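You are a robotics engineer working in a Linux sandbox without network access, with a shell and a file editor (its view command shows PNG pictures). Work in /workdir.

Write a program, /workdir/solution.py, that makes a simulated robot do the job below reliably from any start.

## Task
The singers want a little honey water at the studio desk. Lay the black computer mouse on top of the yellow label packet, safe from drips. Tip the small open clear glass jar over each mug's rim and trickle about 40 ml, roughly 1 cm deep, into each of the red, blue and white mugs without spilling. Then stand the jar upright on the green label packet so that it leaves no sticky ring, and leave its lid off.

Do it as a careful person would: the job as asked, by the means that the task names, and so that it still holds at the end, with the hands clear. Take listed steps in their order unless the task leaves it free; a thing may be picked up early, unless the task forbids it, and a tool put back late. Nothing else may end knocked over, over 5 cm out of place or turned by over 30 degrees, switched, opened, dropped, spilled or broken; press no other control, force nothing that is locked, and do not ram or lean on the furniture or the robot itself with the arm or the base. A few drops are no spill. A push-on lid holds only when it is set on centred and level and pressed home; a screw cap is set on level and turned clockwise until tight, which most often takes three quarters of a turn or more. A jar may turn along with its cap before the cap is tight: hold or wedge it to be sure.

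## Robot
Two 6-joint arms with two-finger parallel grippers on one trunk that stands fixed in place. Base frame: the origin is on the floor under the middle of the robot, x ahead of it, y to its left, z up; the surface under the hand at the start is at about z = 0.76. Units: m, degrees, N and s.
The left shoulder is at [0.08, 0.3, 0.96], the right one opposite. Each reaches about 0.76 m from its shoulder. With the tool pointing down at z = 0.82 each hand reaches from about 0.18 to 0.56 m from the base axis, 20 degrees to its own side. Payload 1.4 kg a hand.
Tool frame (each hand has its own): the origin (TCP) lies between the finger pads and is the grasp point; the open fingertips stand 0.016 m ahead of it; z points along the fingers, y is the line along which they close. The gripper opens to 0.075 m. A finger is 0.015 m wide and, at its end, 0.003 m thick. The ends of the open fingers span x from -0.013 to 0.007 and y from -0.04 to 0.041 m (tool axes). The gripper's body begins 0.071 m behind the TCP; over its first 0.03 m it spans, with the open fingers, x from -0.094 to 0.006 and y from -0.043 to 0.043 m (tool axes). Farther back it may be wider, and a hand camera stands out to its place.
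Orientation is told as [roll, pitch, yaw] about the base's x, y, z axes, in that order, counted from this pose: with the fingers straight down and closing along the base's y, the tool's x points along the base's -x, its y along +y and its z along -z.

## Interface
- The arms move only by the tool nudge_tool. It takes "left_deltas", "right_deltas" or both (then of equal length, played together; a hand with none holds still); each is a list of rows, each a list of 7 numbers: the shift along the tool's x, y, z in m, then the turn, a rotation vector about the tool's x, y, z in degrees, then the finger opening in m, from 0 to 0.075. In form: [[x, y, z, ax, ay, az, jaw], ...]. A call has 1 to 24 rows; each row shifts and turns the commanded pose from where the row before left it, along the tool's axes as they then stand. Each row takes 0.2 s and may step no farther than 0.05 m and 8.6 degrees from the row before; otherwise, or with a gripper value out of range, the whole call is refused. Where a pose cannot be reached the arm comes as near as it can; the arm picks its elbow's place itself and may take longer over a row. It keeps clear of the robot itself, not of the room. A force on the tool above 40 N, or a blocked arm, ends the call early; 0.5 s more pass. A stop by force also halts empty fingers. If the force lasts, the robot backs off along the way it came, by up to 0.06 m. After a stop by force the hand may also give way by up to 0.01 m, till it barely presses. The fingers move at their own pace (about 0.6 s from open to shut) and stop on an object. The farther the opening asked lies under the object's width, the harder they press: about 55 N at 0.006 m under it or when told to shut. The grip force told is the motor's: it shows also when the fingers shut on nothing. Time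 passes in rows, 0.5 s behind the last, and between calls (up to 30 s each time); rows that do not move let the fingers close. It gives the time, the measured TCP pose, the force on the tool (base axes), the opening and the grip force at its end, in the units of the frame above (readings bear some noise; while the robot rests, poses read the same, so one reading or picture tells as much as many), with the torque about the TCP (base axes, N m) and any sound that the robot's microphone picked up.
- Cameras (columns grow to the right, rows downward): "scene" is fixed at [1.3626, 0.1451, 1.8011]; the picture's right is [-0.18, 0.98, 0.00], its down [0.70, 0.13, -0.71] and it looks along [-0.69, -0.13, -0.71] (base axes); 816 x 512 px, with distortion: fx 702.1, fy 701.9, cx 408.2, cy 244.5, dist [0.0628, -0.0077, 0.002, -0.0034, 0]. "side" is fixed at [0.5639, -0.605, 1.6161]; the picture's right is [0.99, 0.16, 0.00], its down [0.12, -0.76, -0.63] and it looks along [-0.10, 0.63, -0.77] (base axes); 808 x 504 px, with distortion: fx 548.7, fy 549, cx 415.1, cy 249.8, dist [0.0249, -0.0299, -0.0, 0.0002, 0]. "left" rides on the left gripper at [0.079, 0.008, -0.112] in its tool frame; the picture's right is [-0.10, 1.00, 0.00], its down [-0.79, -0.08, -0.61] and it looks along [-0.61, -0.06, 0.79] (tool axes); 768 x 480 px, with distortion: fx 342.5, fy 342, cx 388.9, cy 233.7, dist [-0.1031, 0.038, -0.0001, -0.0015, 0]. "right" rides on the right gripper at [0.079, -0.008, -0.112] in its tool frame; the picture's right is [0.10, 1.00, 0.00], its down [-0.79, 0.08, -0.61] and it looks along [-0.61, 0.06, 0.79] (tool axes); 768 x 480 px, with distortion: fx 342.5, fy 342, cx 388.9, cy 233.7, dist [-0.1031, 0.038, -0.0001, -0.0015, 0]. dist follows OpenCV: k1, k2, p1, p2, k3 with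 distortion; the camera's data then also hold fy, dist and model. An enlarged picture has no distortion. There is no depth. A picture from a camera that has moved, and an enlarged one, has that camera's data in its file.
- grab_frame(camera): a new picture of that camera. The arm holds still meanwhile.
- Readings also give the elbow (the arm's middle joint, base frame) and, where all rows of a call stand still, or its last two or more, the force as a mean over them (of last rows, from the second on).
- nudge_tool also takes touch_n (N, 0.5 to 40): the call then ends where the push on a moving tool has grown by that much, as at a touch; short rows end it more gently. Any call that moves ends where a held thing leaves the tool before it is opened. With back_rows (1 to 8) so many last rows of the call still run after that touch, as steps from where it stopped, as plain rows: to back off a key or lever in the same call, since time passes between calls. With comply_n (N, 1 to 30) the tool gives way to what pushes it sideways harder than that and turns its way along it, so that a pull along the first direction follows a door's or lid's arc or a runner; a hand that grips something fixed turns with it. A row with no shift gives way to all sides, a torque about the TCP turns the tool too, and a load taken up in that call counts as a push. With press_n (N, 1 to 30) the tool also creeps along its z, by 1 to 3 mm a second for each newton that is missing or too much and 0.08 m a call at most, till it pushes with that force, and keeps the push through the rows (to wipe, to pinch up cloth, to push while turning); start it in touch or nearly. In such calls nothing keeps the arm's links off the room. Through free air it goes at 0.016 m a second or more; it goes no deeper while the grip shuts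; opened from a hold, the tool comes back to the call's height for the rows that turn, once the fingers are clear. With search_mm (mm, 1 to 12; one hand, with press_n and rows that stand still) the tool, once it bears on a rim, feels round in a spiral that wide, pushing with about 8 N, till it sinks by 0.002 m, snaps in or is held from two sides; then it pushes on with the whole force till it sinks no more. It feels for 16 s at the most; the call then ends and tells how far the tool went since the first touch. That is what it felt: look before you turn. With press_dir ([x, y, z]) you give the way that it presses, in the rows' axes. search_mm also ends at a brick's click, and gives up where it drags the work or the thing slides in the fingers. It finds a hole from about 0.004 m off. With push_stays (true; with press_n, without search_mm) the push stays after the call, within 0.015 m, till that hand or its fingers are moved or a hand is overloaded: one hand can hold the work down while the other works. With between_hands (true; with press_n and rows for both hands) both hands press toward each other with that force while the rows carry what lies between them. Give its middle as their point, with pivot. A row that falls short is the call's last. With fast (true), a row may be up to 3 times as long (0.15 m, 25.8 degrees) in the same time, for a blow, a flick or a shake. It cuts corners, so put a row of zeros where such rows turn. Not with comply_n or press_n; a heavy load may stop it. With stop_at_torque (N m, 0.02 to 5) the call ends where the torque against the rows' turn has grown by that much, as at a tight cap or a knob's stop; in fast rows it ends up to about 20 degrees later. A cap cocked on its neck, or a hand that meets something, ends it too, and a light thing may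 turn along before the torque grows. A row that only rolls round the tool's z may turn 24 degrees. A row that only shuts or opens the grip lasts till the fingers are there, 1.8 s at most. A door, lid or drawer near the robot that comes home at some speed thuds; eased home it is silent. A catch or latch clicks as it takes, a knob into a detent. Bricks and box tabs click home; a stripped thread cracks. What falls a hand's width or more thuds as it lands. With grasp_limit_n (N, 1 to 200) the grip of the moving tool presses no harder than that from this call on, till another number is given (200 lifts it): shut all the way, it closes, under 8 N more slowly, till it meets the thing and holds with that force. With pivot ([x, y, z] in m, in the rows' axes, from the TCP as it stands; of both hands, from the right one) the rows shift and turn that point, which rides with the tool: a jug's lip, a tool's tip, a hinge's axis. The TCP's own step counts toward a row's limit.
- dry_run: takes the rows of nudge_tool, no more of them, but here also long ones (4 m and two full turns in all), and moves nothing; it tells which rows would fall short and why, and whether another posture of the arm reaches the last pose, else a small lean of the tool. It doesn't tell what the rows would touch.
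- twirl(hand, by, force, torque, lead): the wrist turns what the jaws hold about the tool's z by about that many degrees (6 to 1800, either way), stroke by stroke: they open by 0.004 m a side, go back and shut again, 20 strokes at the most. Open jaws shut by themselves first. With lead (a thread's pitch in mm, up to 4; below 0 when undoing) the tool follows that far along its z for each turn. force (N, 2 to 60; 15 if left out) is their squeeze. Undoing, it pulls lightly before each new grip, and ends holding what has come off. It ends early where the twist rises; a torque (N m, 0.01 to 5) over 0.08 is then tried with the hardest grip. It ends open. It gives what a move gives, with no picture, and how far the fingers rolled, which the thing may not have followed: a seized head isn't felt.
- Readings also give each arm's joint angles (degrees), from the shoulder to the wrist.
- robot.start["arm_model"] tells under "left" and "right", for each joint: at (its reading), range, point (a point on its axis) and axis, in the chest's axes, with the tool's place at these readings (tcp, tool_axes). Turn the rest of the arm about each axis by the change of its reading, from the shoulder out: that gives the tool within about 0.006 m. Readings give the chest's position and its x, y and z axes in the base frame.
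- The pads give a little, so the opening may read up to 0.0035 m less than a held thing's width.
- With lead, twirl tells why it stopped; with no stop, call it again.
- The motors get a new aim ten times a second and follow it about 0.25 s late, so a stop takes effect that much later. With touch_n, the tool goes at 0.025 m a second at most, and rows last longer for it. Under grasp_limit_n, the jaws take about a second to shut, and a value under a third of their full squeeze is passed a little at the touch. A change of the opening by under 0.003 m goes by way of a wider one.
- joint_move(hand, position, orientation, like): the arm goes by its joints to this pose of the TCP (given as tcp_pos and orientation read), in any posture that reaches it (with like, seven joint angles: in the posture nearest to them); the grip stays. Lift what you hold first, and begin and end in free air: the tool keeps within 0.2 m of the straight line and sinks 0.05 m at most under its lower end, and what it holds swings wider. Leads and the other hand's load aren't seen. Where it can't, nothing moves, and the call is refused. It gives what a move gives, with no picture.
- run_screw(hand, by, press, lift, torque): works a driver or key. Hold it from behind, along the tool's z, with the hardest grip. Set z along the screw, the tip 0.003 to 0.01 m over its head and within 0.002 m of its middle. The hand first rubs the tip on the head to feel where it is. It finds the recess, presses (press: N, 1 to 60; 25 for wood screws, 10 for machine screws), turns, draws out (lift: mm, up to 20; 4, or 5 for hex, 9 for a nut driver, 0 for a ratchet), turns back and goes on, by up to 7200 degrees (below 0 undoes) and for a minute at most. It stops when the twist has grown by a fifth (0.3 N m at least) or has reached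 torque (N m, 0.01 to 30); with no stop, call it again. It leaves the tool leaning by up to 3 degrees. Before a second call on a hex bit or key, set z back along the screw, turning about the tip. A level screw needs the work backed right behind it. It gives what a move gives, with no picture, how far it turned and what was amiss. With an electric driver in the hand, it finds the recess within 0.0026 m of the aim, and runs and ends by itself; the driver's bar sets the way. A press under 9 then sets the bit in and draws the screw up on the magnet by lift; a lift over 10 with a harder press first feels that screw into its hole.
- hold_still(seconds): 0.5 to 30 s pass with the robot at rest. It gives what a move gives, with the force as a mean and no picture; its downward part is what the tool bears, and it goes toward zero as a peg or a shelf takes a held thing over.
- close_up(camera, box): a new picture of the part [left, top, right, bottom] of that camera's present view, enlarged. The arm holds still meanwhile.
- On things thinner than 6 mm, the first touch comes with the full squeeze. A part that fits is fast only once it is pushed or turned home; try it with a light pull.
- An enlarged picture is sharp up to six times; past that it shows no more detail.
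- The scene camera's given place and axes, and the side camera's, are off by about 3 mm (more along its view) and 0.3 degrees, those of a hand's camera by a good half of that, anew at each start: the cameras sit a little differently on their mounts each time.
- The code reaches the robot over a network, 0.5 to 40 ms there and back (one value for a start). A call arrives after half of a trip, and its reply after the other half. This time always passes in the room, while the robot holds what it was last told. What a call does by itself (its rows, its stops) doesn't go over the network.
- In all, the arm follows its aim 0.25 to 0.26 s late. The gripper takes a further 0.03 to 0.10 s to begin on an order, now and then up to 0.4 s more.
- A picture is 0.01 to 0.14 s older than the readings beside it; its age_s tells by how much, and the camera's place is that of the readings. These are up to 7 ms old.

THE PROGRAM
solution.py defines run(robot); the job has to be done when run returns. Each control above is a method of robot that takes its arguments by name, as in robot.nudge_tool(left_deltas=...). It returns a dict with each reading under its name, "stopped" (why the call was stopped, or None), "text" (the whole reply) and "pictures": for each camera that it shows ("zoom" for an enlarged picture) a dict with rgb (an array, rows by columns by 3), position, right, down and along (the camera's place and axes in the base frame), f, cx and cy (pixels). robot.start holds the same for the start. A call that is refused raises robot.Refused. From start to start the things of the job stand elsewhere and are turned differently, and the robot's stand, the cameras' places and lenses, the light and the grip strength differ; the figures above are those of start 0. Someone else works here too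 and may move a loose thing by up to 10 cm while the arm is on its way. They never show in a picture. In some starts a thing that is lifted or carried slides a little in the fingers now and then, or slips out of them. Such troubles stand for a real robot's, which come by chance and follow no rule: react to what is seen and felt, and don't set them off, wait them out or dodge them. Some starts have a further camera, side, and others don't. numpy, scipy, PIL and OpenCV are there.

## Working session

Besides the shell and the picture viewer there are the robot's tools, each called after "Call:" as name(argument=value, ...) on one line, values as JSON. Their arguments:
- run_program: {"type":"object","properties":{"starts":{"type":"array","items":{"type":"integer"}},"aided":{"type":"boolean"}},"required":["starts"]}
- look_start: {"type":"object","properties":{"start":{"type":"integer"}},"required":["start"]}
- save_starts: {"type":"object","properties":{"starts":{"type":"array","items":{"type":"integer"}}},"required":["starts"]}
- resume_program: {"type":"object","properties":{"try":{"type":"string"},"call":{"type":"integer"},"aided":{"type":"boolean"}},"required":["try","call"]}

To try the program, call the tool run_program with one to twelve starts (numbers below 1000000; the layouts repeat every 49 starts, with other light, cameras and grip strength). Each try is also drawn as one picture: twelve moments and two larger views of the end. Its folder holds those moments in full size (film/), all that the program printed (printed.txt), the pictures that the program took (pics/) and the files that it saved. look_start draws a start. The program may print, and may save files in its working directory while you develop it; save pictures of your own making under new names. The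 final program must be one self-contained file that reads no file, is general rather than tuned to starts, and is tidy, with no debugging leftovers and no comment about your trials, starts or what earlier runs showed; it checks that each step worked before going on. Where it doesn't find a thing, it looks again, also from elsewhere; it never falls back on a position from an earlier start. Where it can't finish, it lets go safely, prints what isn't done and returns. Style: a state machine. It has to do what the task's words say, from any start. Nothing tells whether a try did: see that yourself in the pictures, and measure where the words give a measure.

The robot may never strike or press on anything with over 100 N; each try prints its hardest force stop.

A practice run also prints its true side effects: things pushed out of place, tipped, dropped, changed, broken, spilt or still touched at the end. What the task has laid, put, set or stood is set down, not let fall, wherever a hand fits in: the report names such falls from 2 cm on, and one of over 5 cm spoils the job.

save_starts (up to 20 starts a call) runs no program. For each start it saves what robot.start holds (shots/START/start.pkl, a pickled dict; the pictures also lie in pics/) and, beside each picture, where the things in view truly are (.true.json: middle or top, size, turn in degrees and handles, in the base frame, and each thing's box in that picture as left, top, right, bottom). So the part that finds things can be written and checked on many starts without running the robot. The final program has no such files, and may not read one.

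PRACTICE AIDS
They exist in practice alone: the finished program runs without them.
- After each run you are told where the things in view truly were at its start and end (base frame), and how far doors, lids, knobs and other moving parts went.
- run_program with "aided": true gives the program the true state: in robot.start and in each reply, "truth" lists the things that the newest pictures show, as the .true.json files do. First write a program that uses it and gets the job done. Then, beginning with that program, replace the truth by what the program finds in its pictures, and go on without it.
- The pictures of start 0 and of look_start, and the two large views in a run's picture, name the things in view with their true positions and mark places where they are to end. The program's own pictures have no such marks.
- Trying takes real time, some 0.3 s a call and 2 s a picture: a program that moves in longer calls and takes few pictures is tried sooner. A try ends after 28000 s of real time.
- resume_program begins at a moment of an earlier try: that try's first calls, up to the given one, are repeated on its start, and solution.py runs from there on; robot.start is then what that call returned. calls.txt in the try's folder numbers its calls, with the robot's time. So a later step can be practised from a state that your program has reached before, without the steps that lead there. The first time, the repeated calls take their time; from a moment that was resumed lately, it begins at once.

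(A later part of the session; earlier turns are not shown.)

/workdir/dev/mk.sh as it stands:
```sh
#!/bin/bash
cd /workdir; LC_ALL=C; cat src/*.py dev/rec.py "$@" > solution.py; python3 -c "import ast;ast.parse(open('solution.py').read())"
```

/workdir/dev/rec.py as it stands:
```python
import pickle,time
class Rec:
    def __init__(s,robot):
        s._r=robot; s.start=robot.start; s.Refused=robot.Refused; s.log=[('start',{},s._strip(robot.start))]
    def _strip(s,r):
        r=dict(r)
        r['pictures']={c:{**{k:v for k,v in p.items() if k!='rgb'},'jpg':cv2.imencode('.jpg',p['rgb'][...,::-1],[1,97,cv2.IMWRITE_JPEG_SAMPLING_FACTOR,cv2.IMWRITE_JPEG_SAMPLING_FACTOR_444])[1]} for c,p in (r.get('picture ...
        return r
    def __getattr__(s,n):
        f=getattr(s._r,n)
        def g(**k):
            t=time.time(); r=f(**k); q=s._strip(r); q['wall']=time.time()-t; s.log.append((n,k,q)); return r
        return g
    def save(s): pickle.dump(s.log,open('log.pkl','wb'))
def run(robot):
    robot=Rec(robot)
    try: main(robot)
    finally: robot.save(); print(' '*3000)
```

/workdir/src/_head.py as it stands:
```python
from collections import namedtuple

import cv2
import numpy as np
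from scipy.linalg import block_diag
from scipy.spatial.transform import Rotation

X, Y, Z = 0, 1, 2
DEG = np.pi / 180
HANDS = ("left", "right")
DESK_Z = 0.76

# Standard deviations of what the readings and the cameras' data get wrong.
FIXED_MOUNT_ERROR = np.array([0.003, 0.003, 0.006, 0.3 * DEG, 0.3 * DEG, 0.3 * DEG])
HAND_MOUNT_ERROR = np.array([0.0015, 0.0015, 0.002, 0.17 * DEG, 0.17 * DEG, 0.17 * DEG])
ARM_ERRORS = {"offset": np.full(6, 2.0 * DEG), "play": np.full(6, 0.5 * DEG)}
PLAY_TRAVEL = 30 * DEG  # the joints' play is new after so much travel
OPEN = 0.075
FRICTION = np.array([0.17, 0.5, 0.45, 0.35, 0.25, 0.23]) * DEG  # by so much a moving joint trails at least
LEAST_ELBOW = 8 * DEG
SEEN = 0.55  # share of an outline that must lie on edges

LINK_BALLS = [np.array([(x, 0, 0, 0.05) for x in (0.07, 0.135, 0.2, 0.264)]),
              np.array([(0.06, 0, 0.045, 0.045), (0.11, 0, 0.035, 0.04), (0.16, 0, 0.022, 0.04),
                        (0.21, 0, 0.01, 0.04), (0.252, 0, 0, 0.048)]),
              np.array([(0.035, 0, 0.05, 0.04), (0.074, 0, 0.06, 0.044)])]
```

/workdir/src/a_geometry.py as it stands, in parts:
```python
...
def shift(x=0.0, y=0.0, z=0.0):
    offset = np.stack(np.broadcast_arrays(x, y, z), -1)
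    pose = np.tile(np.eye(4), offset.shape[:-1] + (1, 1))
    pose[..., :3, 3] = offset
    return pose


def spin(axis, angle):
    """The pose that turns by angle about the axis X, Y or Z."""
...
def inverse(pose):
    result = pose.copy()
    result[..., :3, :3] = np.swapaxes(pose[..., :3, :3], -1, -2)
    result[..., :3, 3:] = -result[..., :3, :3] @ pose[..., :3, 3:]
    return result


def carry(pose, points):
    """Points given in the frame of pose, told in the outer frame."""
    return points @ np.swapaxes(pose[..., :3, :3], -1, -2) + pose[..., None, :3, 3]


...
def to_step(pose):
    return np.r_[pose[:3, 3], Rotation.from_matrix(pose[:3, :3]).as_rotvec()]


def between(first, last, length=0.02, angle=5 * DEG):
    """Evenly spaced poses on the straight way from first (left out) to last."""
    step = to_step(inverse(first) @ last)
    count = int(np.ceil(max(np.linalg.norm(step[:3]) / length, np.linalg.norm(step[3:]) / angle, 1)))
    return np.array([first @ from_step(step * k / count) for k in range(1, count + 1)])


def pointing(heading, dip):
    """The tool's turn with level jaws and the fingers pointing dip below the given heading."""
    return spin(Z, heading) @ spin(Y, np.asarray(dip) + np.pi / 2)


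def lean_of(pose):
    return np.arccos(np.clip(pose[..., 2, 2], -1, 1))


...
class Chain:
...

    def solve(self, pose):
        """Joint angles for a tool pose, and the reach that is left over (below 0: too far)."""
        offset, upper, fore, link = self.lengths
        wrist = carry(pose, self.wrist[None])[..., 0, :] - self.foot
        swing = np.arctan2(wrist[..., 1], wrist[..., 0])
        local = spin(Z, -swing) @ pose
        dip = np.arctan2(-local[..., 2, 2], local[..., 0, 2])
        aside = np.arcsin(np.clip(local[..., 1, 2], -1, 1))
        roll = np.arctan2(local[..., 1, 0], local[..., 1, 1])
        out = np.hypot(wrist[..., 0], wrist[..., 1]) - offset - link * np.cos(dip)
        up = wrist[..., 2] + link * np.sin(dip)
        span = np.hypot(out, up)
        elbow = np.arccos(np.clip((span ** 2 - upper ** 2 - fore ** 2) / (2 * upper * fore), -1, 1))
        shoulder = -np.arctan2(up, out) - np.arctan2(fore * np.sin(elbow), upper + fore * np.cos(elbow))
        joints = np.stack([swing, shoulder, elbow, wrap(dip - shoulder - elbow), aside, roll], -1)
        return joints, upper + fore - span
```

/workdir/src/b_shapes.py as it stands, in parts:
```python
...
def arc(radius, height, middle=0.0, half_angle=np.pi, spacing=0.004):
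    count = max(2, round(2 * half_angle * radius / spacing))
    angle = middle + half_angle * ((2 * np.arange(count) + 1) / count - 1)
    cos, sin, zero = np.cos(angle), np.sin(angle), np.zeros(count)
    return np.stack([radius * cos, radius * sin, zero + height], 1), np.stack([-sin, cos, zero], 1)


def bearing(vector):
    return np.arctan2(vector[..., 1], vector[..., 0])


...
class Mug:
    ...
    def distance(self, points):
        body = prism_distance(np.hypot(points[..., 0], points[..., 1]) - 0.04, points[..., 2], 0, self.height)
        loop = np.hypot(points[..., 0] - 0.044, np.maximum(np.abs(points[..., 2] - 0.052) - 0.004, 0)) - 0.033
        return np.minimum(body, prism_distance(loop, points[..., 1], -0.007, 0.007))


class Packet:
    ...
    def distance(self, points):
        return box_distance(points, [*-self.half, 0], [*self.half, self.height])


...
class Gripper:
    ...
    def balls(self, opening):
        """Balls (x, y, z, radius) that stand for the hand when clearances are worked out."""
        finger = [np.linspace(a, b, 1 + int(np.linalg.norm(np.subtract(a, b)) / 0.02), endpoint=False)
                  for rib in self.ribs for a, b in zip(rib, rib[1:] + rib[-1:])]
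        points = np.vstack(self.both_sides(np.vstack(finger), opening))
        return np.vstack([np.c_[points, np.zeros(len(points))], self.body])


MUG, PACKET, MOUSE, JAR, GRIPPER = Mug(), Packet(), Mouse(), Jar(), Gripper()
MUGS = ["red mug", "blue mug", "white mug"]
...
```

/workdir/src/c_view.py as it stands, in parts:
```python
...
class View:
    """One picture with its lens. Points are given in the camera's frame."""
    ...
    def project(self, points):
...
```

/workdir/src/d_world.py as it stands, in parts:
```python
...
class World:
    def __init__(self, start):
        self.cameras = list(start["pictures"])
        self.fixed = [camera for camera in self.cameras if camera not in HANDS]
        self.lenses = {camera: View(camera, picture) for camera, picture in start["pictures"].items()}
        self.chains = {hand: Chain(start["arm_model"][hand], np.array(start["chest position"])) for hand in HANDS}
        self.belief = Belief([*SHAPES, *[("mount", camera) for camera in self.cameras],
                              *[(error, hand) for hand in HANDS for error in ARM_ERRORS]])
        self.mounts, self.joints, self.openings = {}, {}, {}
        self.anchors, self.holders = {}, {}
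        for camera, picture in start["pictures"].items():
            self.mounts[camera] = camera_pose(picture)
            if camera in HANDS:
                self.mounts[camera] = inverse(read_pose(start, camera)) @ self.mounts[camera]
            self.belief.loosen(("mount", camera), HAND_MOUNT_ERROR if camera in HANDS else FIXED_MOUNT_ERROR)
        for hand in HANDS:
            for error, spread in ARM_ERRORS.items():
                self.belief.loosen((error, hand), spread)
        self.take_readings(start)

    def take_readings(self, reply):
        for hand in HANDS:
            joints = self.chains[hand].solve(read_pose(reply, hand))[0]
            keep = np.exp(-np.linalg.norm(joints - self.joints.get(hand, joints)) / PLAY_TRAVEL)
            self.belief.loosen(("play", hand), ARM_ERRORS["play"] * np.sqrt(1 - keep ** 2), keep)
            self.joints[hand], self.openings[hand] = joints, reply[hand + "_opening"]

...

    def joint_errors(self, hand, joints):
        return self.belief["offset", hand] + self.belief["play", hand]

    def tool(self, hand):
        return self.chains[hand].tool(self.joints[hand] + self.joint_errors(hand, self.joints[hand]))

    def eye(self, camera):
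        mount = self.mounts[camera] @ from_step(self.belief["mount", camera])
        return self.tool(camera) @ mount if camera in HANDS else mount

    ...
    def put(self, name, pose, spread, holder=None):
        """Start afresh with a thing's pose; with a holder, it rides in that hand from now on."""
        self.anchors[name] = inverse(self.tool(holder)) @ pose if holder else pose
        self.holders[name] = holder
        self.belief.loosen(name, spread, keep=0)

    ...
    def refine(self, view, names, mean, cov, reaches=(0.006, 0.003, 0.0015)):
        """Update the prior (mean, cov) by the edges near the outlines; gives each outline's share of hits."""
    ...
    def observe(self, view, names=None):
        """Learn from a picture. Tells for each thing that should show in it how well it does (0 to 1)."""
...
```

View /workdir/out/m1.png

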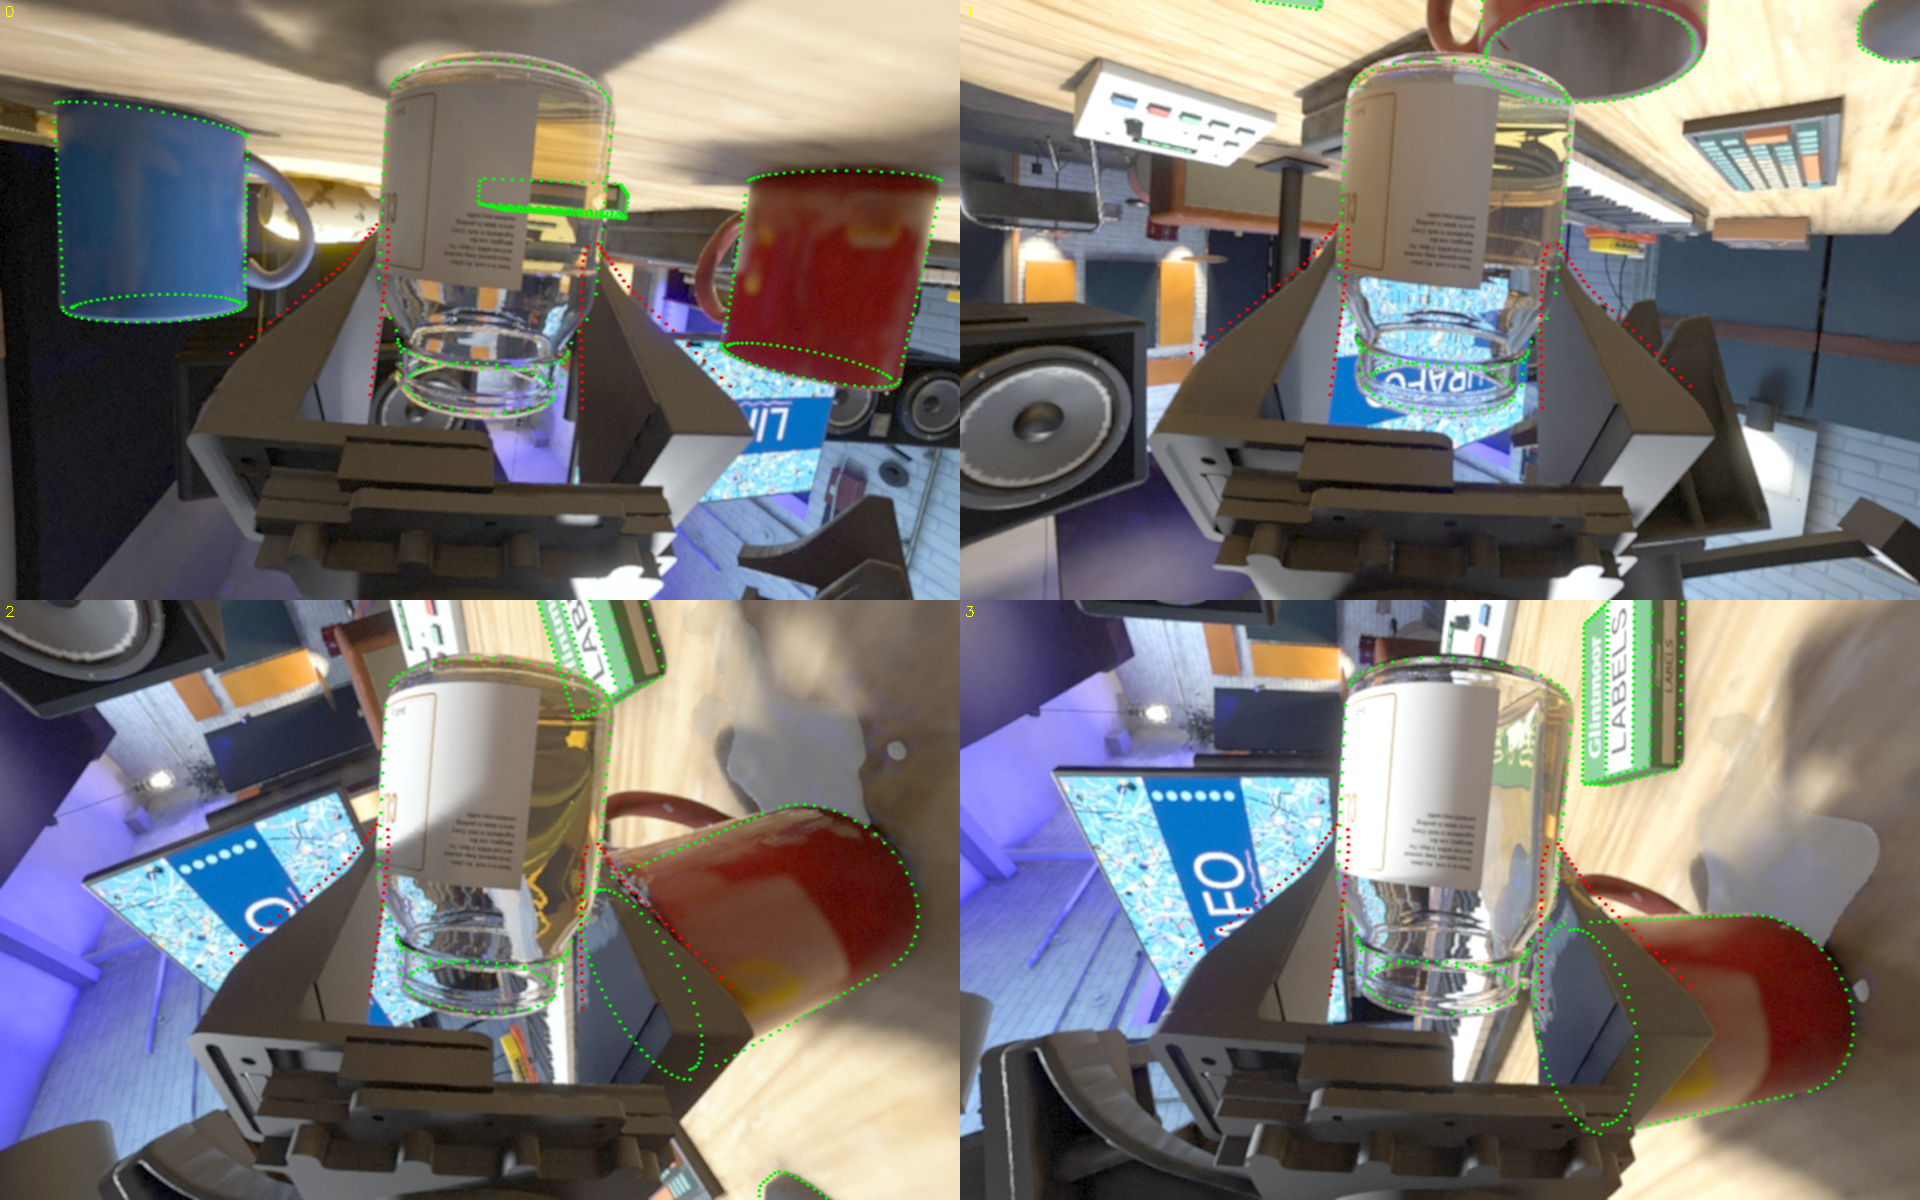

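```bash
cd /workdir && python3 - <<'E'
p='/workdir/src/a_geometry.py'; s=open(p).read()
s=s.replace('''    def solve(self, pose):''','''    def levers(self, joints, point):
        """The torque on each joint for a newton of weight at a point of the tool."""
        heights = carry(self.tool(joints + 1e-5 * np.eye(7, 6)), point[None])[:, 0, 2]
        return (heights[6] - heights[:6]) / 1e-5

    def solve(self, pose):''')
open(p,'w').write(s)
p='/workdir/src/_head.py'; s=open(p).read()
s=s.replace('LEAST_ELBOW','STIFFNESS = np.array([80.0, 80.0, 80.0, 10.0, 10.0, 10.0])  # of the joints, N m a radian\nLEAST_ELBOW')
s=s.replace('"play": np.full(6, 0.5 * DEG)}','"play": np.full(6, 0.45 * DEG),\n              "flex": np.array([0.2, 0.2, 0.2, 0.6, 0.6, 0.6]) * DEG}  # flex: for each N m of load')
open(p,'w').write(s)
p='/workdir/src/d_world.py'; s=open(p).read()
s=s.replace('''    def joint_errors(self, hand, joints):
        return self.belief["offset", hand] + self.belief["play", hand]
''','''    def torques(self, hand, joints):
        """What the thing in a hand adds to the load on each joint."""
        if hand not in self.loads:
            return np.zeros(6)
        weight, point = self.loads[hand]
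        return weight * self.chains[hand].levers(joints, point)

    def joint_errors(self, hand, joints):
        belief = self.belief
        return belief["offset", hand] + belief["play", hand] + belief["flex", hand] * self.torques(hand, joints)
''').replace("self.anchors, self.holders = {}, {}","self.anchors, self.holders, self.loads = {}, {}, {}")
open(p,'w').write(s)
E
cat > src/e_arm.py <<'E'
# ----------------------------------------------------------------------------------------------
# Moving an arm
# ----------------------------------------------------------------------------------------------

class Setback(Exception):
    """A step didn't work."""


class Arm:
    """Takes the true tool along given poses, making up for joint errors, sag and friction."""

    def __init__(self, robot, world, hand):
        self.robot, self.world, self.hand = robot, world, hand
        self.chain = world.chains[hand]
        self.command = world.joints[hand].copy()
        self.trim = np.zeros(6)
        self.jaw = OPEN

    def sag(self, joints):
        return self.world.torques(self.hand, joints) / STIFFNESS

    def lead(self):
        """How far the command is ahead of each joint, apart from the sag."""
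        joints = self.world.joints[self.hand]
        return self.command + self.sag(joints) - joints

    def follow(self, poses, **options):
        """Play one row for each pose. Returns why the arm stopped early, or None."""
        world, hand = self.world, self.hand
        begin = reached = world.joints[hand]
        lead, sense = self.lead(), np.zeros(6)
        aims = [self.chain.tool(self.command)]
        for joints in self.chain.solve(np.array(poses))[0]:
            goal = joints - world.joint_errors(hand, joints)
            moving = np.abs(goal - reached) > 0.08 * DEG
            sense, reached = np.where(moving, np.sign(goal - reached), sense), np.where(moving, goal, reached)
            lead = lead + sense * np.maximum(FRICTION - sense * (lead - self.trim), 0)
            aim = np.clip(goal + lead - self.sag(goal), *(self.chain.limits + [DEG, -DEG]).T)
            aim[2] = max(aim[2], LEAST_ELBOW)
            aims.extend(between(aims[-1], self.chain.tool(aim), 0.049, 8.5 * DEG))
        rows = [[*(to_step(inverse(a) @ b) / np.repeat([1, DEG], 3)).tolist(), self.jaw]
                for a, b in zip(aims, aims[1:] + aims[-1:])]
        for first in range(0, len(rows), 24):
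            reply = self.robot.nudge_tool(**{hand + "_deltas": rows[first:first + 24]}, **options)
            world.take_readings(reply)
            if reply["stopped"]:
                self.command = world.joints[hand] - self.sag(world.joints[hand])
                return reply["stopped"]
        self.command = aim
        moved = np.abs(world.joints[hand] - begin) > 0.15 * DEG
        self.trim += 0.4 * moved * (self.lead() - 1.2 * sense * FRICTION - self.trim)
        self.goal = goal
        return None


E
cat > dev/e5.py <<'E'
def named(T):
    g=lambda n:[t for t in T if t['name']==n]
    o={'mouse':g('computer mouse')[0],'jar':g('honey jar')[0]}
    o.update(zip(['yellow packet','green packet'],g('label packet'))); o.update(zip(MUGS,g('mug')))
    return {k:shift(*t['centre'][:2],t['foot_top_z'][0])@spin(Z,t['yaw']*DEG)@shift(-.019*(k in MUGS)) for k,t in o.items()}
def main(robot):
    import os,re
    print(os.getcwd())
    for var in range(99):
        try: os.mkdir('/tmp/var%d'%var); break
        except FileExistsError: pass
    phi,dip,speed=[(60,25,2.5),(60,25,9),(30,22,2.5),(15,22,2.5),(0,22,2.5),(15,22,9)][var%6]; print('VARIANT',var,phi,dip,speed); phi*=DEG; dip*=DEG
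    np.set_printoptions(precision=1,suppress=True,linewidth=190)
    w=World(robot.start); arms={h:Arm(robot,w,h) for h in HANDS}
    for n,p in named(robot.start['truth']).items(): w.put(n,p,[5e-4,5e-4,2e-4,1e-3,1e-3,.006])
    def rep(h,T,s):
        a=arms[h]; r=robot.log[-1][2]; r['dbg']=dict(goal=a.goal,cmd=a.command,trim=a.trim.copy(),load=w.loads.get(h))
        print(len(robot.log)-1,h[0],r['time'],'err',(w.tool(h)-T)[:3,3]*1000,'dq',(w.joints[h]-a.goal)/DEG,'trim',a.trim/DEG,r[h+'_opening'],s or '',r.get('sound',''))
    def lin(h,T,**k): rep(h,T,arms[h].follow(between(w.tool(h),T,**k)))
    def go(h,T):
        c=w.chains[h]; q0,q1=c.solve(w.tool(h))[0],c.solve(T)[0]
        n=int(max(np.abs(q1-q0).sum()/(10*DEG),np.linalg.norm(to_step(inverse(w.tool(h))@T)[3:])/(6*DEG),np.abs(q1-q0)[:3].max()/(3.5*DEG)))+1
        rep(h,T,arms[h].follow(c.tool(q0+(q1-q0)*np.linspace(0,1,n+1)[1:,None])))
    def look(cam,held=False):
        r=robot.grab_frame(camera=cam); v=View(cam,r['pictures'][cam])
        print('  look',len(robot.log)-1,cam,{k[0]:round(x,2) for k,x in w.observe(v,[n for n in w.anchors if held or not w.holders[n]]).items()},'lean %.1f'%(lean_of(w.pose('jar'))/DEG),[(x['tilt'],(carry(w.pose('jar'),np.array([[0,0,.048]]))[0]-x['centre'])*1000) for x in r['truth'] if x['name']=='honey jar'])
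        robot.log[-1][2]['dbg']=dict(eye=w.eye(cam),poses={n:w.pose(n) for n in w.anchors})
        return v
    def zoom(cam,P,half):
        l=w.lenses[cam]; p=carry(inverse(w.eye(cam)),np.array([P]))[0]; u=l.project(p); s=half*l.focal[0]/p[2]
        box=np.r_[np.maximum(u-s,0),np.minimum(u+s,l.size)].astype(int).tolist()
        try: robot.close_up(camera=cam,box=box); robot.log[-1][2]['dbg']=dict(eye=w.eye(cam),poses={n:w.pose(n) for n in w.anchors})
        except robot.Refused as e: print(e)
    for h in HANDS: lin(h,shift(z=.07)@w.tool(h))
    h='right'; grasp=lambda: shift(*w.pose('jar')[:3,3])@shift(z=.061)@pointing(12*DEG,dip)@shift(z=-.005)
    go(h,shift(z=.07)@grasp()@shift(z=-.08)@spin(Y,35*DEG)); v=look(h); w.refine(v,[h],w.belief.mean.copy(),w.belief.cov)
    for d in(.08,.04,.04,0): lin(h,grasp()@shift(z=-d),length=.01); look(h)
    arms[h].jaw=0.; T=w.tool(h); rep(h,T,arms[h].follow([T]*3))
    I=inverse(w.tool(h))@w.pose('jar'); c=carry(I,np.array([[0,0,.06]]))[0]; I=shift(c[0],0,c[2])@inverse(pointing(0,np.arctan2(-I[2,2],-I[0,2])))@shift(z=-.06)
    w.put('jar',w.tool(h)@I,[.002,1e-4,.002,1e-3,1.5*DEG,1e-3],h); look(h,True)
    mass=.33; com=lambda:carry(inverse(w.tool(h))@w.pose('jar'),np.array([[0,0,.037]]))[0]
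    w.loads[h]=(9.81*mass,com())
    lin(h,shift(z=.115)@T,length=.008); look(h); zoom(h,carry(w.pose('jar'),np.array([[0,0,.04]]))[0],.05)
    def pose(name,t):
        M=w.pose(name); I=inverse(w.pose('jar'))@w.tool(h); hd=bearing(M[:3,3]-w.chains[h].foot)+90*DEG-phi*.5
        base=shift(*M[:3,3])@spin(Z,hd)@shift(-.010,0,.095)
        Js=base@shift(z=np.arange(.015,.13,.002))@spin(Y,t)@shift(-.026,0,-.096)@spin(Z,phi-90*DEG)
        gb=GRIPPER.balls(.07); cl=np.minimum(MUG.distance(carry(inverse(M)@Js,JAR.balls[:,:3])).min(1),(MUG.distance(carry(inverse(M)@Js@I,gb[:,:3]))-gb[:,3]).min(1))
        return Js[np.argmax(cl>(.012 if t>45*DEG else .018))]@I
    for name,t0,t1 in(('red mug',52,69),('blue mug',62,77.5),('white mug',70,86)):
        M=w.pose(name)[:3,3]
        lin(h,pose(name,0),length=.015); look(h)
        Ts=[pose(name,t*DEG) for t in np.r_[np.arange(4,t0-2,4),t0-1,t0]]; rep(h,Ts[-1],arms[h].follow(Ts)); look(h)
        lin(h,pose(name,(t0+2)*DEG),angle=DEG); look(h); print('   lip over rim',carry(w.pose('jar'),arc(.026,.096)[0])[:,2].min()-.855)
        Ts=[pose(name,t*DEG) for t in np.linspace(t0+2,t1-2,int((t1-t0-4)/speed/.2)+1)[1:]]; rep(h,Ts[-1],arms[h].follow(Ts[-23:]))
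        zoom('scene',M+[0,-.02,.10],.06); look(h)
        lin(h,pose(name,t1*DEG),angle=.5*DEG); zoom('scene',M+[0,-.02,.10],.06); robot.hold_still(seconds=2); zoom('scene',M+[0,-.02,.10],.06); look(h)
        Ts=[pose(name,t*DEG) for t in np.linspace(t1,0,22)[1:]]; rep(h,Ts[-1],arms[h].follow(Ts)); mass-=.04; w.loads[h]=(9.81*mass,com())
        look(h); zoom(h,carry(w.pose('jar'),np.array([[0,0,.04]]))[0],.05)
    K=w.pose('green packet')[:3,3]; I=inverse(w.pose('jar'))@w.tool(h); T=shift(*K)@shift(z=.02)@spin(Z,18*DEG-bearing(I[:3,2]))@I
    lin(h,shift(z=.10)@T,length=.015); look(h); lin(h,shift(z=.015)@T,length=.01); look(h)
    for z in(.005,-.001): lin(h,shift(z=z)@T,length=.002)
    a=arms[h]; lead=a.lead(); del w.loads[h]
    A=w.chains[h].tool(a.command); a.command=w.joints[h]+lead; B=between(A,w.chains[h].tool(a.command),.004); 
    w.take_readings(robot.nudge_tool(right_deltas=[[*(to_step(inverse(x)@y)/np.repeat([1,DEG],3)).tolist(),0.] for x,y in zip([A,*B],B)]))
    look(h); arms[h].jaw=OPEN; T=w.tool(h); rep(h,T,arms[h].follow([T]*3)); w.put('jar',shift(*w.pose('jar')[:2,3],.78),[.003,.003,3e-4,1e-3,1e-3,1e-3]); look(h)
    zoom(h,carry(w.pose('jar'),np.array([[0,0,.04]]))[0],.05)
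    lin(h,T@shift(z=-.05),length=.008); lin(h,shift(z=.12)@T@shift(z=-.05))
    for name in MUGS[::-1]:
        M=w.pose(name)[:3,3]; g='left' if name=='red mug' else 'right'; c=w.chains[g]; r=np.linalg.norm((M-c.foot)[:2])
        if g=='left': go('right',shift(.35,-.45,1.0)@pointing(-30*DEG,60*DEG))
        go(g,shift(*c.foot[:2],.95)@spin(Z,bearing(M-c.foot))@shift(min(r,.50))@pointing(0,70*DEG if r>.45 else 80*DEG)); look(g); zoom(g,M+[0,0,.07],.06)
    go('left',shift(.35,.45,1.0)@pointing(30*DEG,60*DEG))
    for name in MUGS: zoom('side',w.pose(name)[:3,3]+[0,0,.06],.07)
E
rm -rf /tmp/var*; dev/mk.sh dev/e5.py
```

```text
(no output)
```

Call:
run_program(starts=[0,49,98,147,196,245], aided=true)

```text
start 0: the program ran to its end; ended at 142 s after 96 calls; force stops 0; side effects: spilled 32 ml or g; something was spilt; picture: runs/008_start0/film.png
truly, at the start (base frame, m): computer mouse middle [0.417, 0.274, 0.777], turned -49.0 degrees; label packet middle [0.399, 0.06, 0.77], turned -94.0 degrees; honey jar middle [0.511, -0.108, 0.808], turned 4.0 degrees; mug middle [0.558, 0.071, 0.807], turned -8.0 degrees; mug middle [0.624, -0.238, 0.807], turned 74.0 degrees; mug middle [0.434, -0.277, 0.807], turned 121.0 degrees; label packet middle [0.715, -0.006, 0.77], turned -54.0 degrees; enter key middle [0.526, 0.444, 0.779], slid to -0.0 (shut 0.0, open 0.002); lid middle [0.65, -0.35, 0.767], turned -90.0 degrees; space key middle [0.493, 0.591, 0.779], slid to -0.0 (shut 0.0, open 0.002); computer keyboard middle [0.535, 0.58, 0.772], turned -90.0 degrees; keyboard d five key middle [0.754, 0.337, 0.8], turned to -0.0 degrees (shut 0.0, open 2.0); keyboard g five key middle [0.754, 0.262, 0.8], turned to -0.0 degrees (shut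 0.0, open 2.0); keyboard a five key middle [0.754, 0.237, 0.8], turned to -0.0 degrees (shut 0.0, open 2.0); keyboard e five key middle [0.763, 0.31, 0.8], turned to -0.0 degrees (shut 0.0, open 2.0); keyboard f five key middle [0.763, 0.289, 0.8], turned to -0.0 degrees (shut 0.0, open 2.0)
truly, at the end (base frame, m): computer mouse middle [0.417, 0.274, 0.777], turned -49.0 degrees; label packet middle [0.399, 0.06, 0.77], turned -94.0 degrees; honey jar middle [0.716, -0.003, 0.828], turned 7.0 degrees; mug middle [0.558, 0.071, 0.807], turned -8.0 degrees; mug middle [0.624, -0.238, 0.807], turned 74.0 degrees; mug middle [0.434, -0.277, 0.807], turned 122.0 degrees; label packet middle [0.715, -0.006, 0.77], turned -54.0 degrees; enter key middle [0.526, 0.444, 0.779], slid to -0.0 (shut 0.0, open 0.002); space key middle [0.493, 0.591, 0.779], slid to -0.0 (shut 0.0, open 0.002); computer keyboard middle [0.535, 0.58, 0.772], turned -90.0 degrees; lid middle [0.65, -0.35, 0.767], turned -90.0 degrees; keyboard g four key middle [0.754, 0.437, 0.8], turned to -0.0 degrees (shut 0.0, open 2.0); keyboard a four key middle [0.754, 0.412, 0.8], turned to -0.0 degrees (shut 0.0, open 2.0); keyboard d four key middle [0.754, 0.512, 0.8], turned to -0.0 degrees (shut 0.0, open 2.0); keyboard f four key middle [0.763, 0.464, 0.8], turned to -0.0 degrees (shut 0.0, open 2.0); keyboard e four key middle [0.763, 0.485, 0.8], turned to -0.0 degrees (shut 0.0, open 2.0)
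truly, parts that move: enter key slides from 0 (shut) to 2 (open) mm: -0 at the start, -0 to -0 on the way, -0 at the end; space key slides from 0 (shut) to 2 (open) mm: -0 at the start, -0 to -0 on the way, -0 at the end; keyboard d five key turns from 0 (shut) to 2 (open) degrees: -0 at the start, -0 to -0 on the way, -0 at the end; keyboard g five key turns from 0 (shut) to 2 (open) degrees: -0 at the start, -0 to -0 on the way, -0 at the end; keyboard a five key turns from 0 (shut) to 2 (open) degrees: -0 at the start, -0 to -0 on the way, -0 at the end; keyboard e five key turns from 0 (shut) to 2 (open) degrees: -0 at the start, -0 to -0 on the way, -0 at the end; keyboard f five key turns from 0 (shut) to 2 (open) degrees: -0 at the start, -0 to -0 on the way, -0 at the end; keyboard c six key turns from 0 (shut) to 2 (open) degrees: -0 at the start, -0 to -0 on the way, -0 at the end

start 49: the program ran to its end; ended at 130 s after 96 calls; force stops 0; side effects: none; picture: runs/008_start49/film.png
truly, at the start (base frame, m): computer mouse middle [0.417, 0.274, 0.777], turned -49.0 degrees; label packet middle [0.399, 0.06, 0.77], turned -94.0 degrees; honey jar middle [0.511, -0.108, 0.808], turned 4.0 degrees; mug middle [0.558, 0.071, 0.807], turned -8.0 degrees; mug middle [0.624, -0.238, 0.807], turned 74.0 degrees; mug middle [0.434, -0.277, 0.807], turned 121.0 degrees; label packet middle [0.715, -0.006, 0.77], turned -54.0 degrees; enter key middle [0.526, 0.444, 0.779], slid to -0.0 (shut 0.0, open 0.002); lid middle [0.65, -0.35, 0.767], turned -90.0 degrees; space key middle [0.493, 0.591, 0.779], slid to -0.0 (shut 0.0, open 0.002); desk writing board middle [0.608, -0.153, 0.679], slid to 0.0 (shut 0.0, open 0.32);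 computer keyboard middle [0.535, 0.58, 0.772], turned -90.0 degrees; keyboard g five key middle [0.754, 0.262, 0.8], turned to -0.0 degrees (shut 0.0, open 2.0); keyboard d five key middle [0.754, 0.337, 0.8], turned to -0.0 degrees (shut 0.0, open 2.0); keyboard a five key middle [0.754, 0.237, 0.8], turned to -0.0 degrees (shut 0.0, open 2.0); keyboard f five key middle [0.763, 0.289, 0.8], turned to -0.0 degrees (shut 0.0, open 2.0)
truly, at the end (base frame, m): computer mouse middle [0.417, 0.274, 0.777], turned -49.0 degrees; label packet middle [0.399, 0.06, 0.77], turned -94.0 degrees; honey jar middle [0.718, -0.005, 0.828], turned 10.0 degrees; mug middle [0.558, 0.071, 0.807], turned -8.0 degrees; mug middle [0.624, -0.238, 0.807], turned 74.0 degrees; mug middle [0.434, -0.277, 0.807], turned 121.0 degrees; label packet middle [0.715, -0.006, 0.77], turned -55.0 degrees; enter key middle [0.526, 0.444, 0.779], slid to -0.0 (shut 0.0, open 0.002); space key middle [0.493, 0.591, 0.779], slid to -0.0 (shut 0.0, open 0.002); computer keyboard middle [0.535, 0.58, 0.772], turned -90.0 degrees; lid middle [0.65, -0.35, 0.767], turned -90.0 degrees; keyboard g four key middle [0.754, 0.437, 0.8], turned to -0.0 degrees (shut 0.0, open 2.0); keyboard a four key middle [0.754, 0.412, 0.8], turned to -0.0 degrees (shut 0.0, open 2.0); keyboard d four key middle [0.754, 0.512, 0.8], turned to -0.0 degrees (shut 0.0, open 2.0); keyboard f four key middle [0.763, 0.464, 0.8], turned to -0.0 degrees (shut 0.0, open 2.0); keyboard b four key middle [0.763, 0.385, 0.8], turned to -0.0 degrees (shut 0.0, open 2.0)
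truly, parts that move: enter key slides from 0 (shut) to 2 (open) mm: -0 at the start, -0 to -0 on the way, -0 at the end; space key slides from 0 (shut) to 2 (open) mm: -0 at the start, -0 to -0 on the way, -0 at the end; desk writing board slides from 0 (shut) to 320 (open) mm: 0 at the start, 0 to 0 on the way, 0 at the end; keyboard g five key turns from 0 (shut) to 2 (open) degrees: -0 at the start, -0 to -0 on the way, -0 at the end; keyboard d five key turns from 0 (shut) to 2 (open) degrees: -0 at the start, -0 to -0 on the way, -0 at the end; keyboard a five key turns from 0 (shut) to 2 (open) degrees: -0 at the start, -0 to -0 on the way, -0 at the end; keyboard f five key turns from 0 (shut) to 2 (open) degrees: -0 at the start, -0 to -0 on the way, -0 at the end; keyboard c six key turns from 0 (shut) to 2 (open) degrees: -0 at the start, -0 to -0 on the way, -0 at the end

start 98: the program ran to its end; ended at 141 s after 96 calls; force stops 0; side effects: spilled 5 ml or g; something was spilt; picture: runs/008_start98/film.png
truly, at the start (base frame, m): computer mouse middle [0.417, 0.274, 0.777], turned -49.0 degrees; label packet middle [0.399, 0.06, 0.77], turned -94.0 degrees; honey jar middle [0.511, -0.108, 0.808], turned 4.0 degrees; mug middle [0.558, 0.071, 0.807], turned -8.0 degrees; mug middle [0.624, -0.238, 0.807], turned 74.0 degrees; mug middle [0.434, -0.277, 0.807], turned 121.0 degrees; label packet middle [0.715, -0.006, 0.77], turned -54.0 degrees; enter key middle [0.526, 0.444, 0.779], slid to -0.0 (shut 0.0, open 0.002); lid middle [0.65, -0.35, 0.767], turned -90.0 degrees; space key middle [0.493, 0.591, 0.779], slid to -0.0 (shut 0.0, open 0.002); computer keyboard middle [0.535, 0.58, 0.772], turned -90.0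 degrees; keyboard d five key middle [0.754, 0.337, 0.8], turned to -0.0 degrees (shut 0.0, open 2.0); keyboard g five key middle [0.754, 0.262, 0.8], turned to -0.0 degrees (shut 0.0, open 2.0); keyboard a five key middle [0.754, 0.237, 0.8], turned to -0.0 degrees (shut 0.0, open 2.0); keyboard e five key middle [0.763, 0.31, 0.8], turned to -0.0 degrees (shut 0.0, open 2.0); keyboard f five key middle [0.763, 0.289, 0.8], turned to -0.0 degrees (shut 0.0, open 2.0)
truly, at the end (base frame, m): computer mouse middle [0.417, 0.274, 0.777], turned -49.0 degrees; label packet middle [0.399, 0.06, 0.77], turned -94.0 degrees; honey jar middle [0.716, -0.004, 0.828], turned 10.0 degrees; mug middle [0.558, 0.071, 0.807], turned -8.0 degrees; mug middle [0.624, -0.238, 0.807], turned 74.0 degrees; mug middle [0.434, -0.277, 0.807], turned 121.0 degrees; label packet middle [0.715, -0.006, 0.77], turned -55.0 degrees; enter key middle [0.526, 0.444, 0.779], slid to -0.0 (shut 0.0, open 0.002); space key middle [0.493, 0.591, 0.779], slid to -0.0 (shut 0.0, open 0.002); computer keyboard middle [0.535, 0.58, 0.772], turned -90.0 degrees; lid middle [0.65, -0.35, 0.767], turned -90.0 degrees; keyboard g four key middle [0.754, 0.437, 0.8], turned to -0.0 degrees (shut 0.0, open 2.0); keyboard a four key middle [0.754, 0.412, 0.8], turned to -0.0 degrees (shut 0.0, open 2.0); keyboard d four key middle [0.754, 0.512, 0.8], turned to -0.0 degrees (shut 0.0, open 2.0); keyboard f four key middle [0.763, 0.464, 0.8], turned to -0.0 degrees (shut 0.0, open 2.0); keyboard e four key middle [0.763, 0.485, 0.8], turned to -0.0 degrees (shut 0.0, open 2.0)
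truly, parts that move: enter key slides from 0 (shut) to 2 (open) mm: -0 at the start, -0 to -0 on the way, -0 at the end; space key slides from 0 (shut) to 2 (open) mm: -0 at the start, -0 to -0 on the way, -0 at the end; keyboard d five key turns from 0 (shut) to 2 (open) degrees: -0 at the start, -0 to -0 on the way, -0 at the end; keyboard g five key turns from 0 (shut) to 2 (open) degrees: -0 at the start, -0 to -0 on the way, -0 at the end; keyboard a five key turns from 0 (shut) to 2 (open) degrees: -0 at the start, -0 to -0 on the way, -0 at the end; keyboard e five key turns from 0 (shut) to 2 (open) degrees: -0 at the start, -0 to -0 on the way, -0 at the end; keyboard f five key turns from 0 (shut) to 2 (open) degrees: -0 at the start, -0 to -0 on the way, -0 at the end; keyboard c six key turns from 0 (shut) to 2 (open) degrees: -0 at the start, -0 to -0 on the way, -0 at the end

start 147: the program ran to its end; ended at 135 s after 96 calls; force stops 0; side effects: mug white broken; spilled 68 ml or g; something was spilt; picture: runs/008_start147/film.png
truly, at the start (base frame, m): computer mouse middle [0.417, 0.274, 0.777], turned -49.0 degrees; label packet middle [0.399, 0.06, 0.77], turned -94.0 degrees; honey jar middle [0.511, -0.108, 0.808], turned 4.0 degrees; mug middle [0.558, 0.071, 0.807], turned -8.0 degrees; mug middle [0.624, -0.238, 0.807], turned 74.0 degrees; mug middle [0.434, -0.277, 0.807], turned 121.0 degrees; label packet middle [0.715, -0.006, 0.77], turned -54.0 degrees; enter key middle [0.526, 0.444, 0.779], slid to -0.0 (shut 0.0, open 0.002); lid middle [0.65, -0.35, 0.767], turned -90.0 degrees; space key middle [0.493, 0.591, 0.779], slid to -0.0 (shut 0.0, open 0.002); computer keyboard middle [0.535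, 0.58, 0.772], turned -90.0 degrees; keyboard g five key middle [0.754, 0.262, 0.8], turned to -0.0 degrees (shut 0.0, open 2.0); keyboard d five key middle [0.754, 0.337, 0.8], turned to -0.0 degrees (shut 0.0, open 2.0); keyboard a five key middle [0.754, 0.237, 0.8], turned to -0.0 degrees (shut 0.0, open 2.0); keyboard f five key middle [0.763, 0.289, 0.8], turned to -0.0 degrees (shut 0.0, open 2.0); keyboard e five key middle [0.763, 0.31, 0.8], turned to -0.0 degrees (shut 0.0, open 2.0)
truly, at the end (base frame, m): computer mouse middle [0.417, 0.274, 0.777], turned -49.0 degrees; label packet middle [0.399, 0.06, 0.77], turned -94.0 degrees; honey jar middle [0.734, 0.0, 0.828], turned 9.0 degrees; mug middle [0.557, 0.071, 0.807], turned -8.0 degrees; mug middle [0.624, -0.238, 0.807], turned 74.0 degrees; mug middle [7.318, -273.433, -59.964], turned 89.0 degrees; label packet middle [0.715, -0.006, 0.77], turned -55.0 degrees; enter key middle [0.526, 0.444, 0.779], slid to -0.0 (shut 0.0, open 0.002); space key middle [0.493, 0.591, 0.779], slid to -0.0 (shut 0.0, open 0.002); computer keyboard middle [0.535, 0.58, 0.772], turned -90.0 degrees; lid middle [0.65, -0.35, 0.767], turned -90.0 degrees; keyboard g four key middle [0.754, 0.437, 0.8], turned to -0.0 degrees (shut 0.0, open 2.0); keyboard a four key middle [0.754, 0.412, 0.8], turned to -0.0 degrees (shut 0.0, open 2.0); keyboard d four key middle [0.754, 0.512, 0.8], turned to -0.0 degrees (shut 0.0, open 2.0); keyboard f four key middle [0.763, 0.464, 0.8], turned to -0.0 degrees (shut 0.0, open 2.0); keyboard b four key middle [0.763, 0.385, 0.8], turned to -0.0 degrees (shut 0.0, open 2.0)
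truly, parts that move: enter key slides from 0 (shut) to 2 (open) mm: -0 at the start, -0 to -0 on the way, -0 at the end; space key slides from 0 (shut) to 2 (open) mm: -0 at the start, -0 to -0 on the way, -0 at the end; keyboard g five key turns from 0 (shut) to 2 (open) degrees: -0 at the start, -0 to -0 on the way, -0 at the end; keyboard d five key turns from 0 (shut) to 2 (open) degrees: -0 at the start, -0 to -0 on the way, -0 at the end; keyboard a five key turns from 0 (shut) to 2 (open) degrees: -0 at the start, -0 to -0 on the way, -0 at the end; keyboard f five key turns from 0 (shut) to 2 (open) degrees: -0 at the start, -0 to -0 on the way, -0 at the end; keyboard e five key turns from 0 (shut) to 2 (open) degrees: -0 at the start, -0 to -0 on the way, -0 at the end; keyboard c six key turns from 0 (shut) to 2 (open) degrees: -0 at the start, -0 to -0 on the way, -0 at the end

start 196: the program ran to its end; ended at 148 s after 97 calls; force stops 0; side effects: honey jar tipped; spilled 108 ml or g; something was spilt; picture: runs/008_start196/film.png
truly, at the start (base frame, m): computer mouse middle [0.417, 0.274, 0.777], turned -49.0 degrees; label packet middle [0.399, 0.06, 0.77], turned -94.0 degrees; honey jar middle [0.511, -0.108, 0.808], turned 4.0 degrees; mug middle [0.558, 0.071, 0.807], turned -8.0 degrees; mug middle [0.624, -0.238, 0.807], turned 74.0 degrees; mug middle [0.434, -0.277, 0.807], turned 121.0 degrees; label packet middle [0.715, -0.006, 0.77], turned -54.0 degrees; enter key middle [0.526, 0.444, 0.779], slid to -0.0 (shut 0.0, open 0.002); lid middle [0.65, -0.35, 0.767], turned -90.0 degrees; space key middle [0.493, 0.591, 0.779], slid to -0.0 (shut 0.0, open 0.002); computer keyboard middle [0.535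, 0.58, 0.772], turned -90.0 degrees; keyboard g five key middle [0.754, 0.262, 0.8], turned to -0.0 degrees (shut 0.0, open 2.0); keyboard d five key middle [0.754, 0.337, 0.8], turned to -0.0 degrees (shut 0.0, open 2.0); keyboard a five key middle [0.754, 0.237, 0.8], turned to -0.0 degrees (shut 0.0, open 2.0); keyboard f five key middle [0.763, 0.289, 0.8], turned to -0.0 degrees (shut 0.0, open 2.0); keyboard e five key middle [0.763, 0.31, 0.8], turned to -0.0 degrees (shut 0.0, open 2.0)
truly, at the end (base frame, m): computer mouse middle [0.417, 0.274, 0.777], turned -49.0 degrees; label packet middle [0.399, 0.06, 0.77], turned -94.0 degrees; honey jar middle [0.782, 0.044, 0.795], turned -54.0 degrees; mug middle [0.558, 0.072, 0.807], turned -9.0 degrees; mug middle [0.624, -0.238, 0.807], turned 74.0 degrees; mug middle [0.434, -0.277, 0.807], turned 121.0 degrees; label packet middle [0.715, -0.006, 0.77], turned -55.0 degrees; enter key middle [0.526, 0.444, 0.779], slid to -0.0 (shut 0.0, open 0.002); space key middle [0.493, 0.591, 0.779], slid to -0.0 (shut 0.0, open 0.002); computer keyboard middle [0.535, 0.58, 0.772], turned -90.0 degrees; lid middle [0.65, -0.35, 0.767], turned -90.0 degrees; keyboard g four key middle [0.754, 0.437, 0.8], turned to -0.0 degrees (shut 0.0, open 2.0); keyboard a four key middle [0.754, 0.412, 0.8], turned to -0.0 degrees (shut 0.0, open 2.0); keyboard d four key middle [0.754, 0.512, 0.8], turned to -0.0 degrees (shut 0.0, open 2.0); keyboard f four key middle [0.763, 0.464, 0.8], turned to -0.0 degrees (shut 0.0, open 2.0); keyboard b four key middle [0.763, 0.385, 0.8], turned to -0.0 degrees (shut 0.0, open 2.0)
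truly, parts that move: enter key slides from 0 (shut) to 2 (open) mm: -0 at the start, -0 to -0 on the way, -0 at the end; space key slides from 0 (shut) to 2 (open) mm: -0 at the start, -0 to -0 on the way, -0 at the end; keyboard g five key turns from 0 (shut) to 2 (open) degrees: -0 at the start, -0 to -0 on the way, -0 at the end; keyboard d five key turns from 0 (shut) to 2 (open) degrees: -0 at the start, -0 to -0 on the way, -0 at the end; keyboard a five key turns from 0 (shut) to 2 (open) degrees: -0 at the start, -0 to -0 on the way, -0 at the end; keyboard f five key turns from 0 (shut) to 2 (open) degrees: -0 at the start, -0 to -0 on the way, -0 at the end; keyboard e five key turns from 0 (shut) to 2 (open) degrees: -0 at the start, -0 to -0 on the way, -0 at the end; keyboard c six key turns from 0 (shut) to 2 (open) degrees: -0 at the start, -0 to -0 on the way, -0 at the end

start 245: the program ran to its end; ended at 146 s after 96 calls; force stops 0; side effects: honey jar tipped; spilled 42 ml or g; honey jar was dropped, not set down; something was spilt; picture: runs/008_start245/film.png
truly, at the start (base frame, m): computer mouse middle [0.417, 0.274, 0.777], turned -49.0 degrees; label packet middle [0.399, 0.06, 0.77], turned -94.0 degrees; honey jar middle [0.511, -0.108, 0.808], turned 4.0 degrees; mug middle [0.558, 0.071, 0.807], turned -8.0 degrees; mug middle [0.624, -0.238, 0.807], turned 74.0 degrees; mug middle [0.434, -0.277, 0.807], turned 121.0 degrees; label packet middle [0.715, -0.006, 0.77], turned -54.0 degrees; enter key middle [0.526, 0.444, 0.779], slid to -0.0 (shut 0.0, open 0.002); lid middle [0.65, -0.35, 0.767], turned -90.0 degrees; space key middle [0.493, 0.591, 0.779], slid to -0.0 (shut 0.0, open 0.002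); computer keyboard middle [0.535, 0.58, 0.772], turned -90.0 degrees; keyboard g five key middle [0.754, 0.262, 0.8], turned to -0.0 degrees (shut 0.0, open 2.0); keyboard d five key middle [0.754, 0.337, 0.8], turned to -0.0 degrees (shut 0.0, open 2.0); keyboard a five key middle [0.754, 0.237, 0.8], turned to -0.0 degrees (shut 0.0, open 2.0); keyboard f five key middle [0.763, 0.289, 0.8], turned to -0.0 degrees (shut 0.0, open 2.0); keyboard e five key middle [0.763, 0.31, 0.8], turned to -0.0 degrees (shut 0.0, open 2.0)
truly, at the end (base frame, m): computer mouse middle [0.417, 0.274, 0.777], turned -49.0 degrees; label packet middle [0.399, 0.06, 0.77], turned -94.0 degrees; honey jar middle [0.668, -0.134, 0.795], turned -50.0 degrees; mug middle [0.558, 0.071, 0.807], turned -8.0 degrees; mug middle [0.624, -0.238, 0.807], turned 74.0 degrees; mug middle [0.434, -0.277, 0.807], turned 121.0 degrees; label packet middle [0.716, -0.005, 0.77], turned -53.0 degrees; enter key middle [0.526, 0.444, 0.779], slid to -0.0 (shut 0.0, open 0.002); space key middle [0.493, 0.591, 0.779], slid to -0.0 (shut 0.0, open 0.002); computer keyboard middle [0.535, 0.58, 0.772], turned -90.0 degrees; lid middle [0.65, -0.35, 0.767], turned -90.0 degrees; keyboard g four key middle [0.754, 0.437, 0.8], turned to -0.0 degrees (shut 0.0, open 2.0); keyboard a four key middle [0.754, 0.412, 0.8], turned to -0.0 degrees (shut 0.0, open 2.0); keyboard d four key middle [0.754, 0.512, 0.8], turned to -0.0 degrees (shut 0.0, open 2.0); keyboard f four key middle [0.763, 0.464, 0.8], turned to -0.0 degrees (shut 0.0, open 2.0); keyboard e four key middle [0.763, 0.485, 0.8], turned to -0.0 degrees (shut 0.0, open 2.0)
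truly, parts that move: enter key slides from 0 (shut) to 2 (open) mm: -0 at the start, -0 to -0 on the way, -0 at the end; space key slides from 0 (shut) to 2 (open) mm: -0 at the start, -0 to -0 on the way, -0 at the end; keyboard g five key turns from 0 (shut) to 2 (open) degrees: -0 at the start, -0 to -0 on the way, -0 at the end; keyboard d five key turns from 0 (shut) to 2 (open) degrees: -0 at the start, -0 to -0 on the way, -0 at the end; keyboard a five key turns from 0 (shut) to 2 (open) degrees: -0 at the start, -0 to -0 on the way, -0 at the end; keyboard f five key turns from 0 (shut) to 2 (open) degrees: -0 at the start, -0 to -0 on the way, -0 at the end; keyboard e five key turns from 0 (shut) to 2 (open) degrees: -0 at the start, -0 to -0 on the way, -0 at the end; keyboard c six key turns from 0 (shut) to 2 (open) degrees: -0 at the start, -0 to -0 on the way, -0 at the end
```

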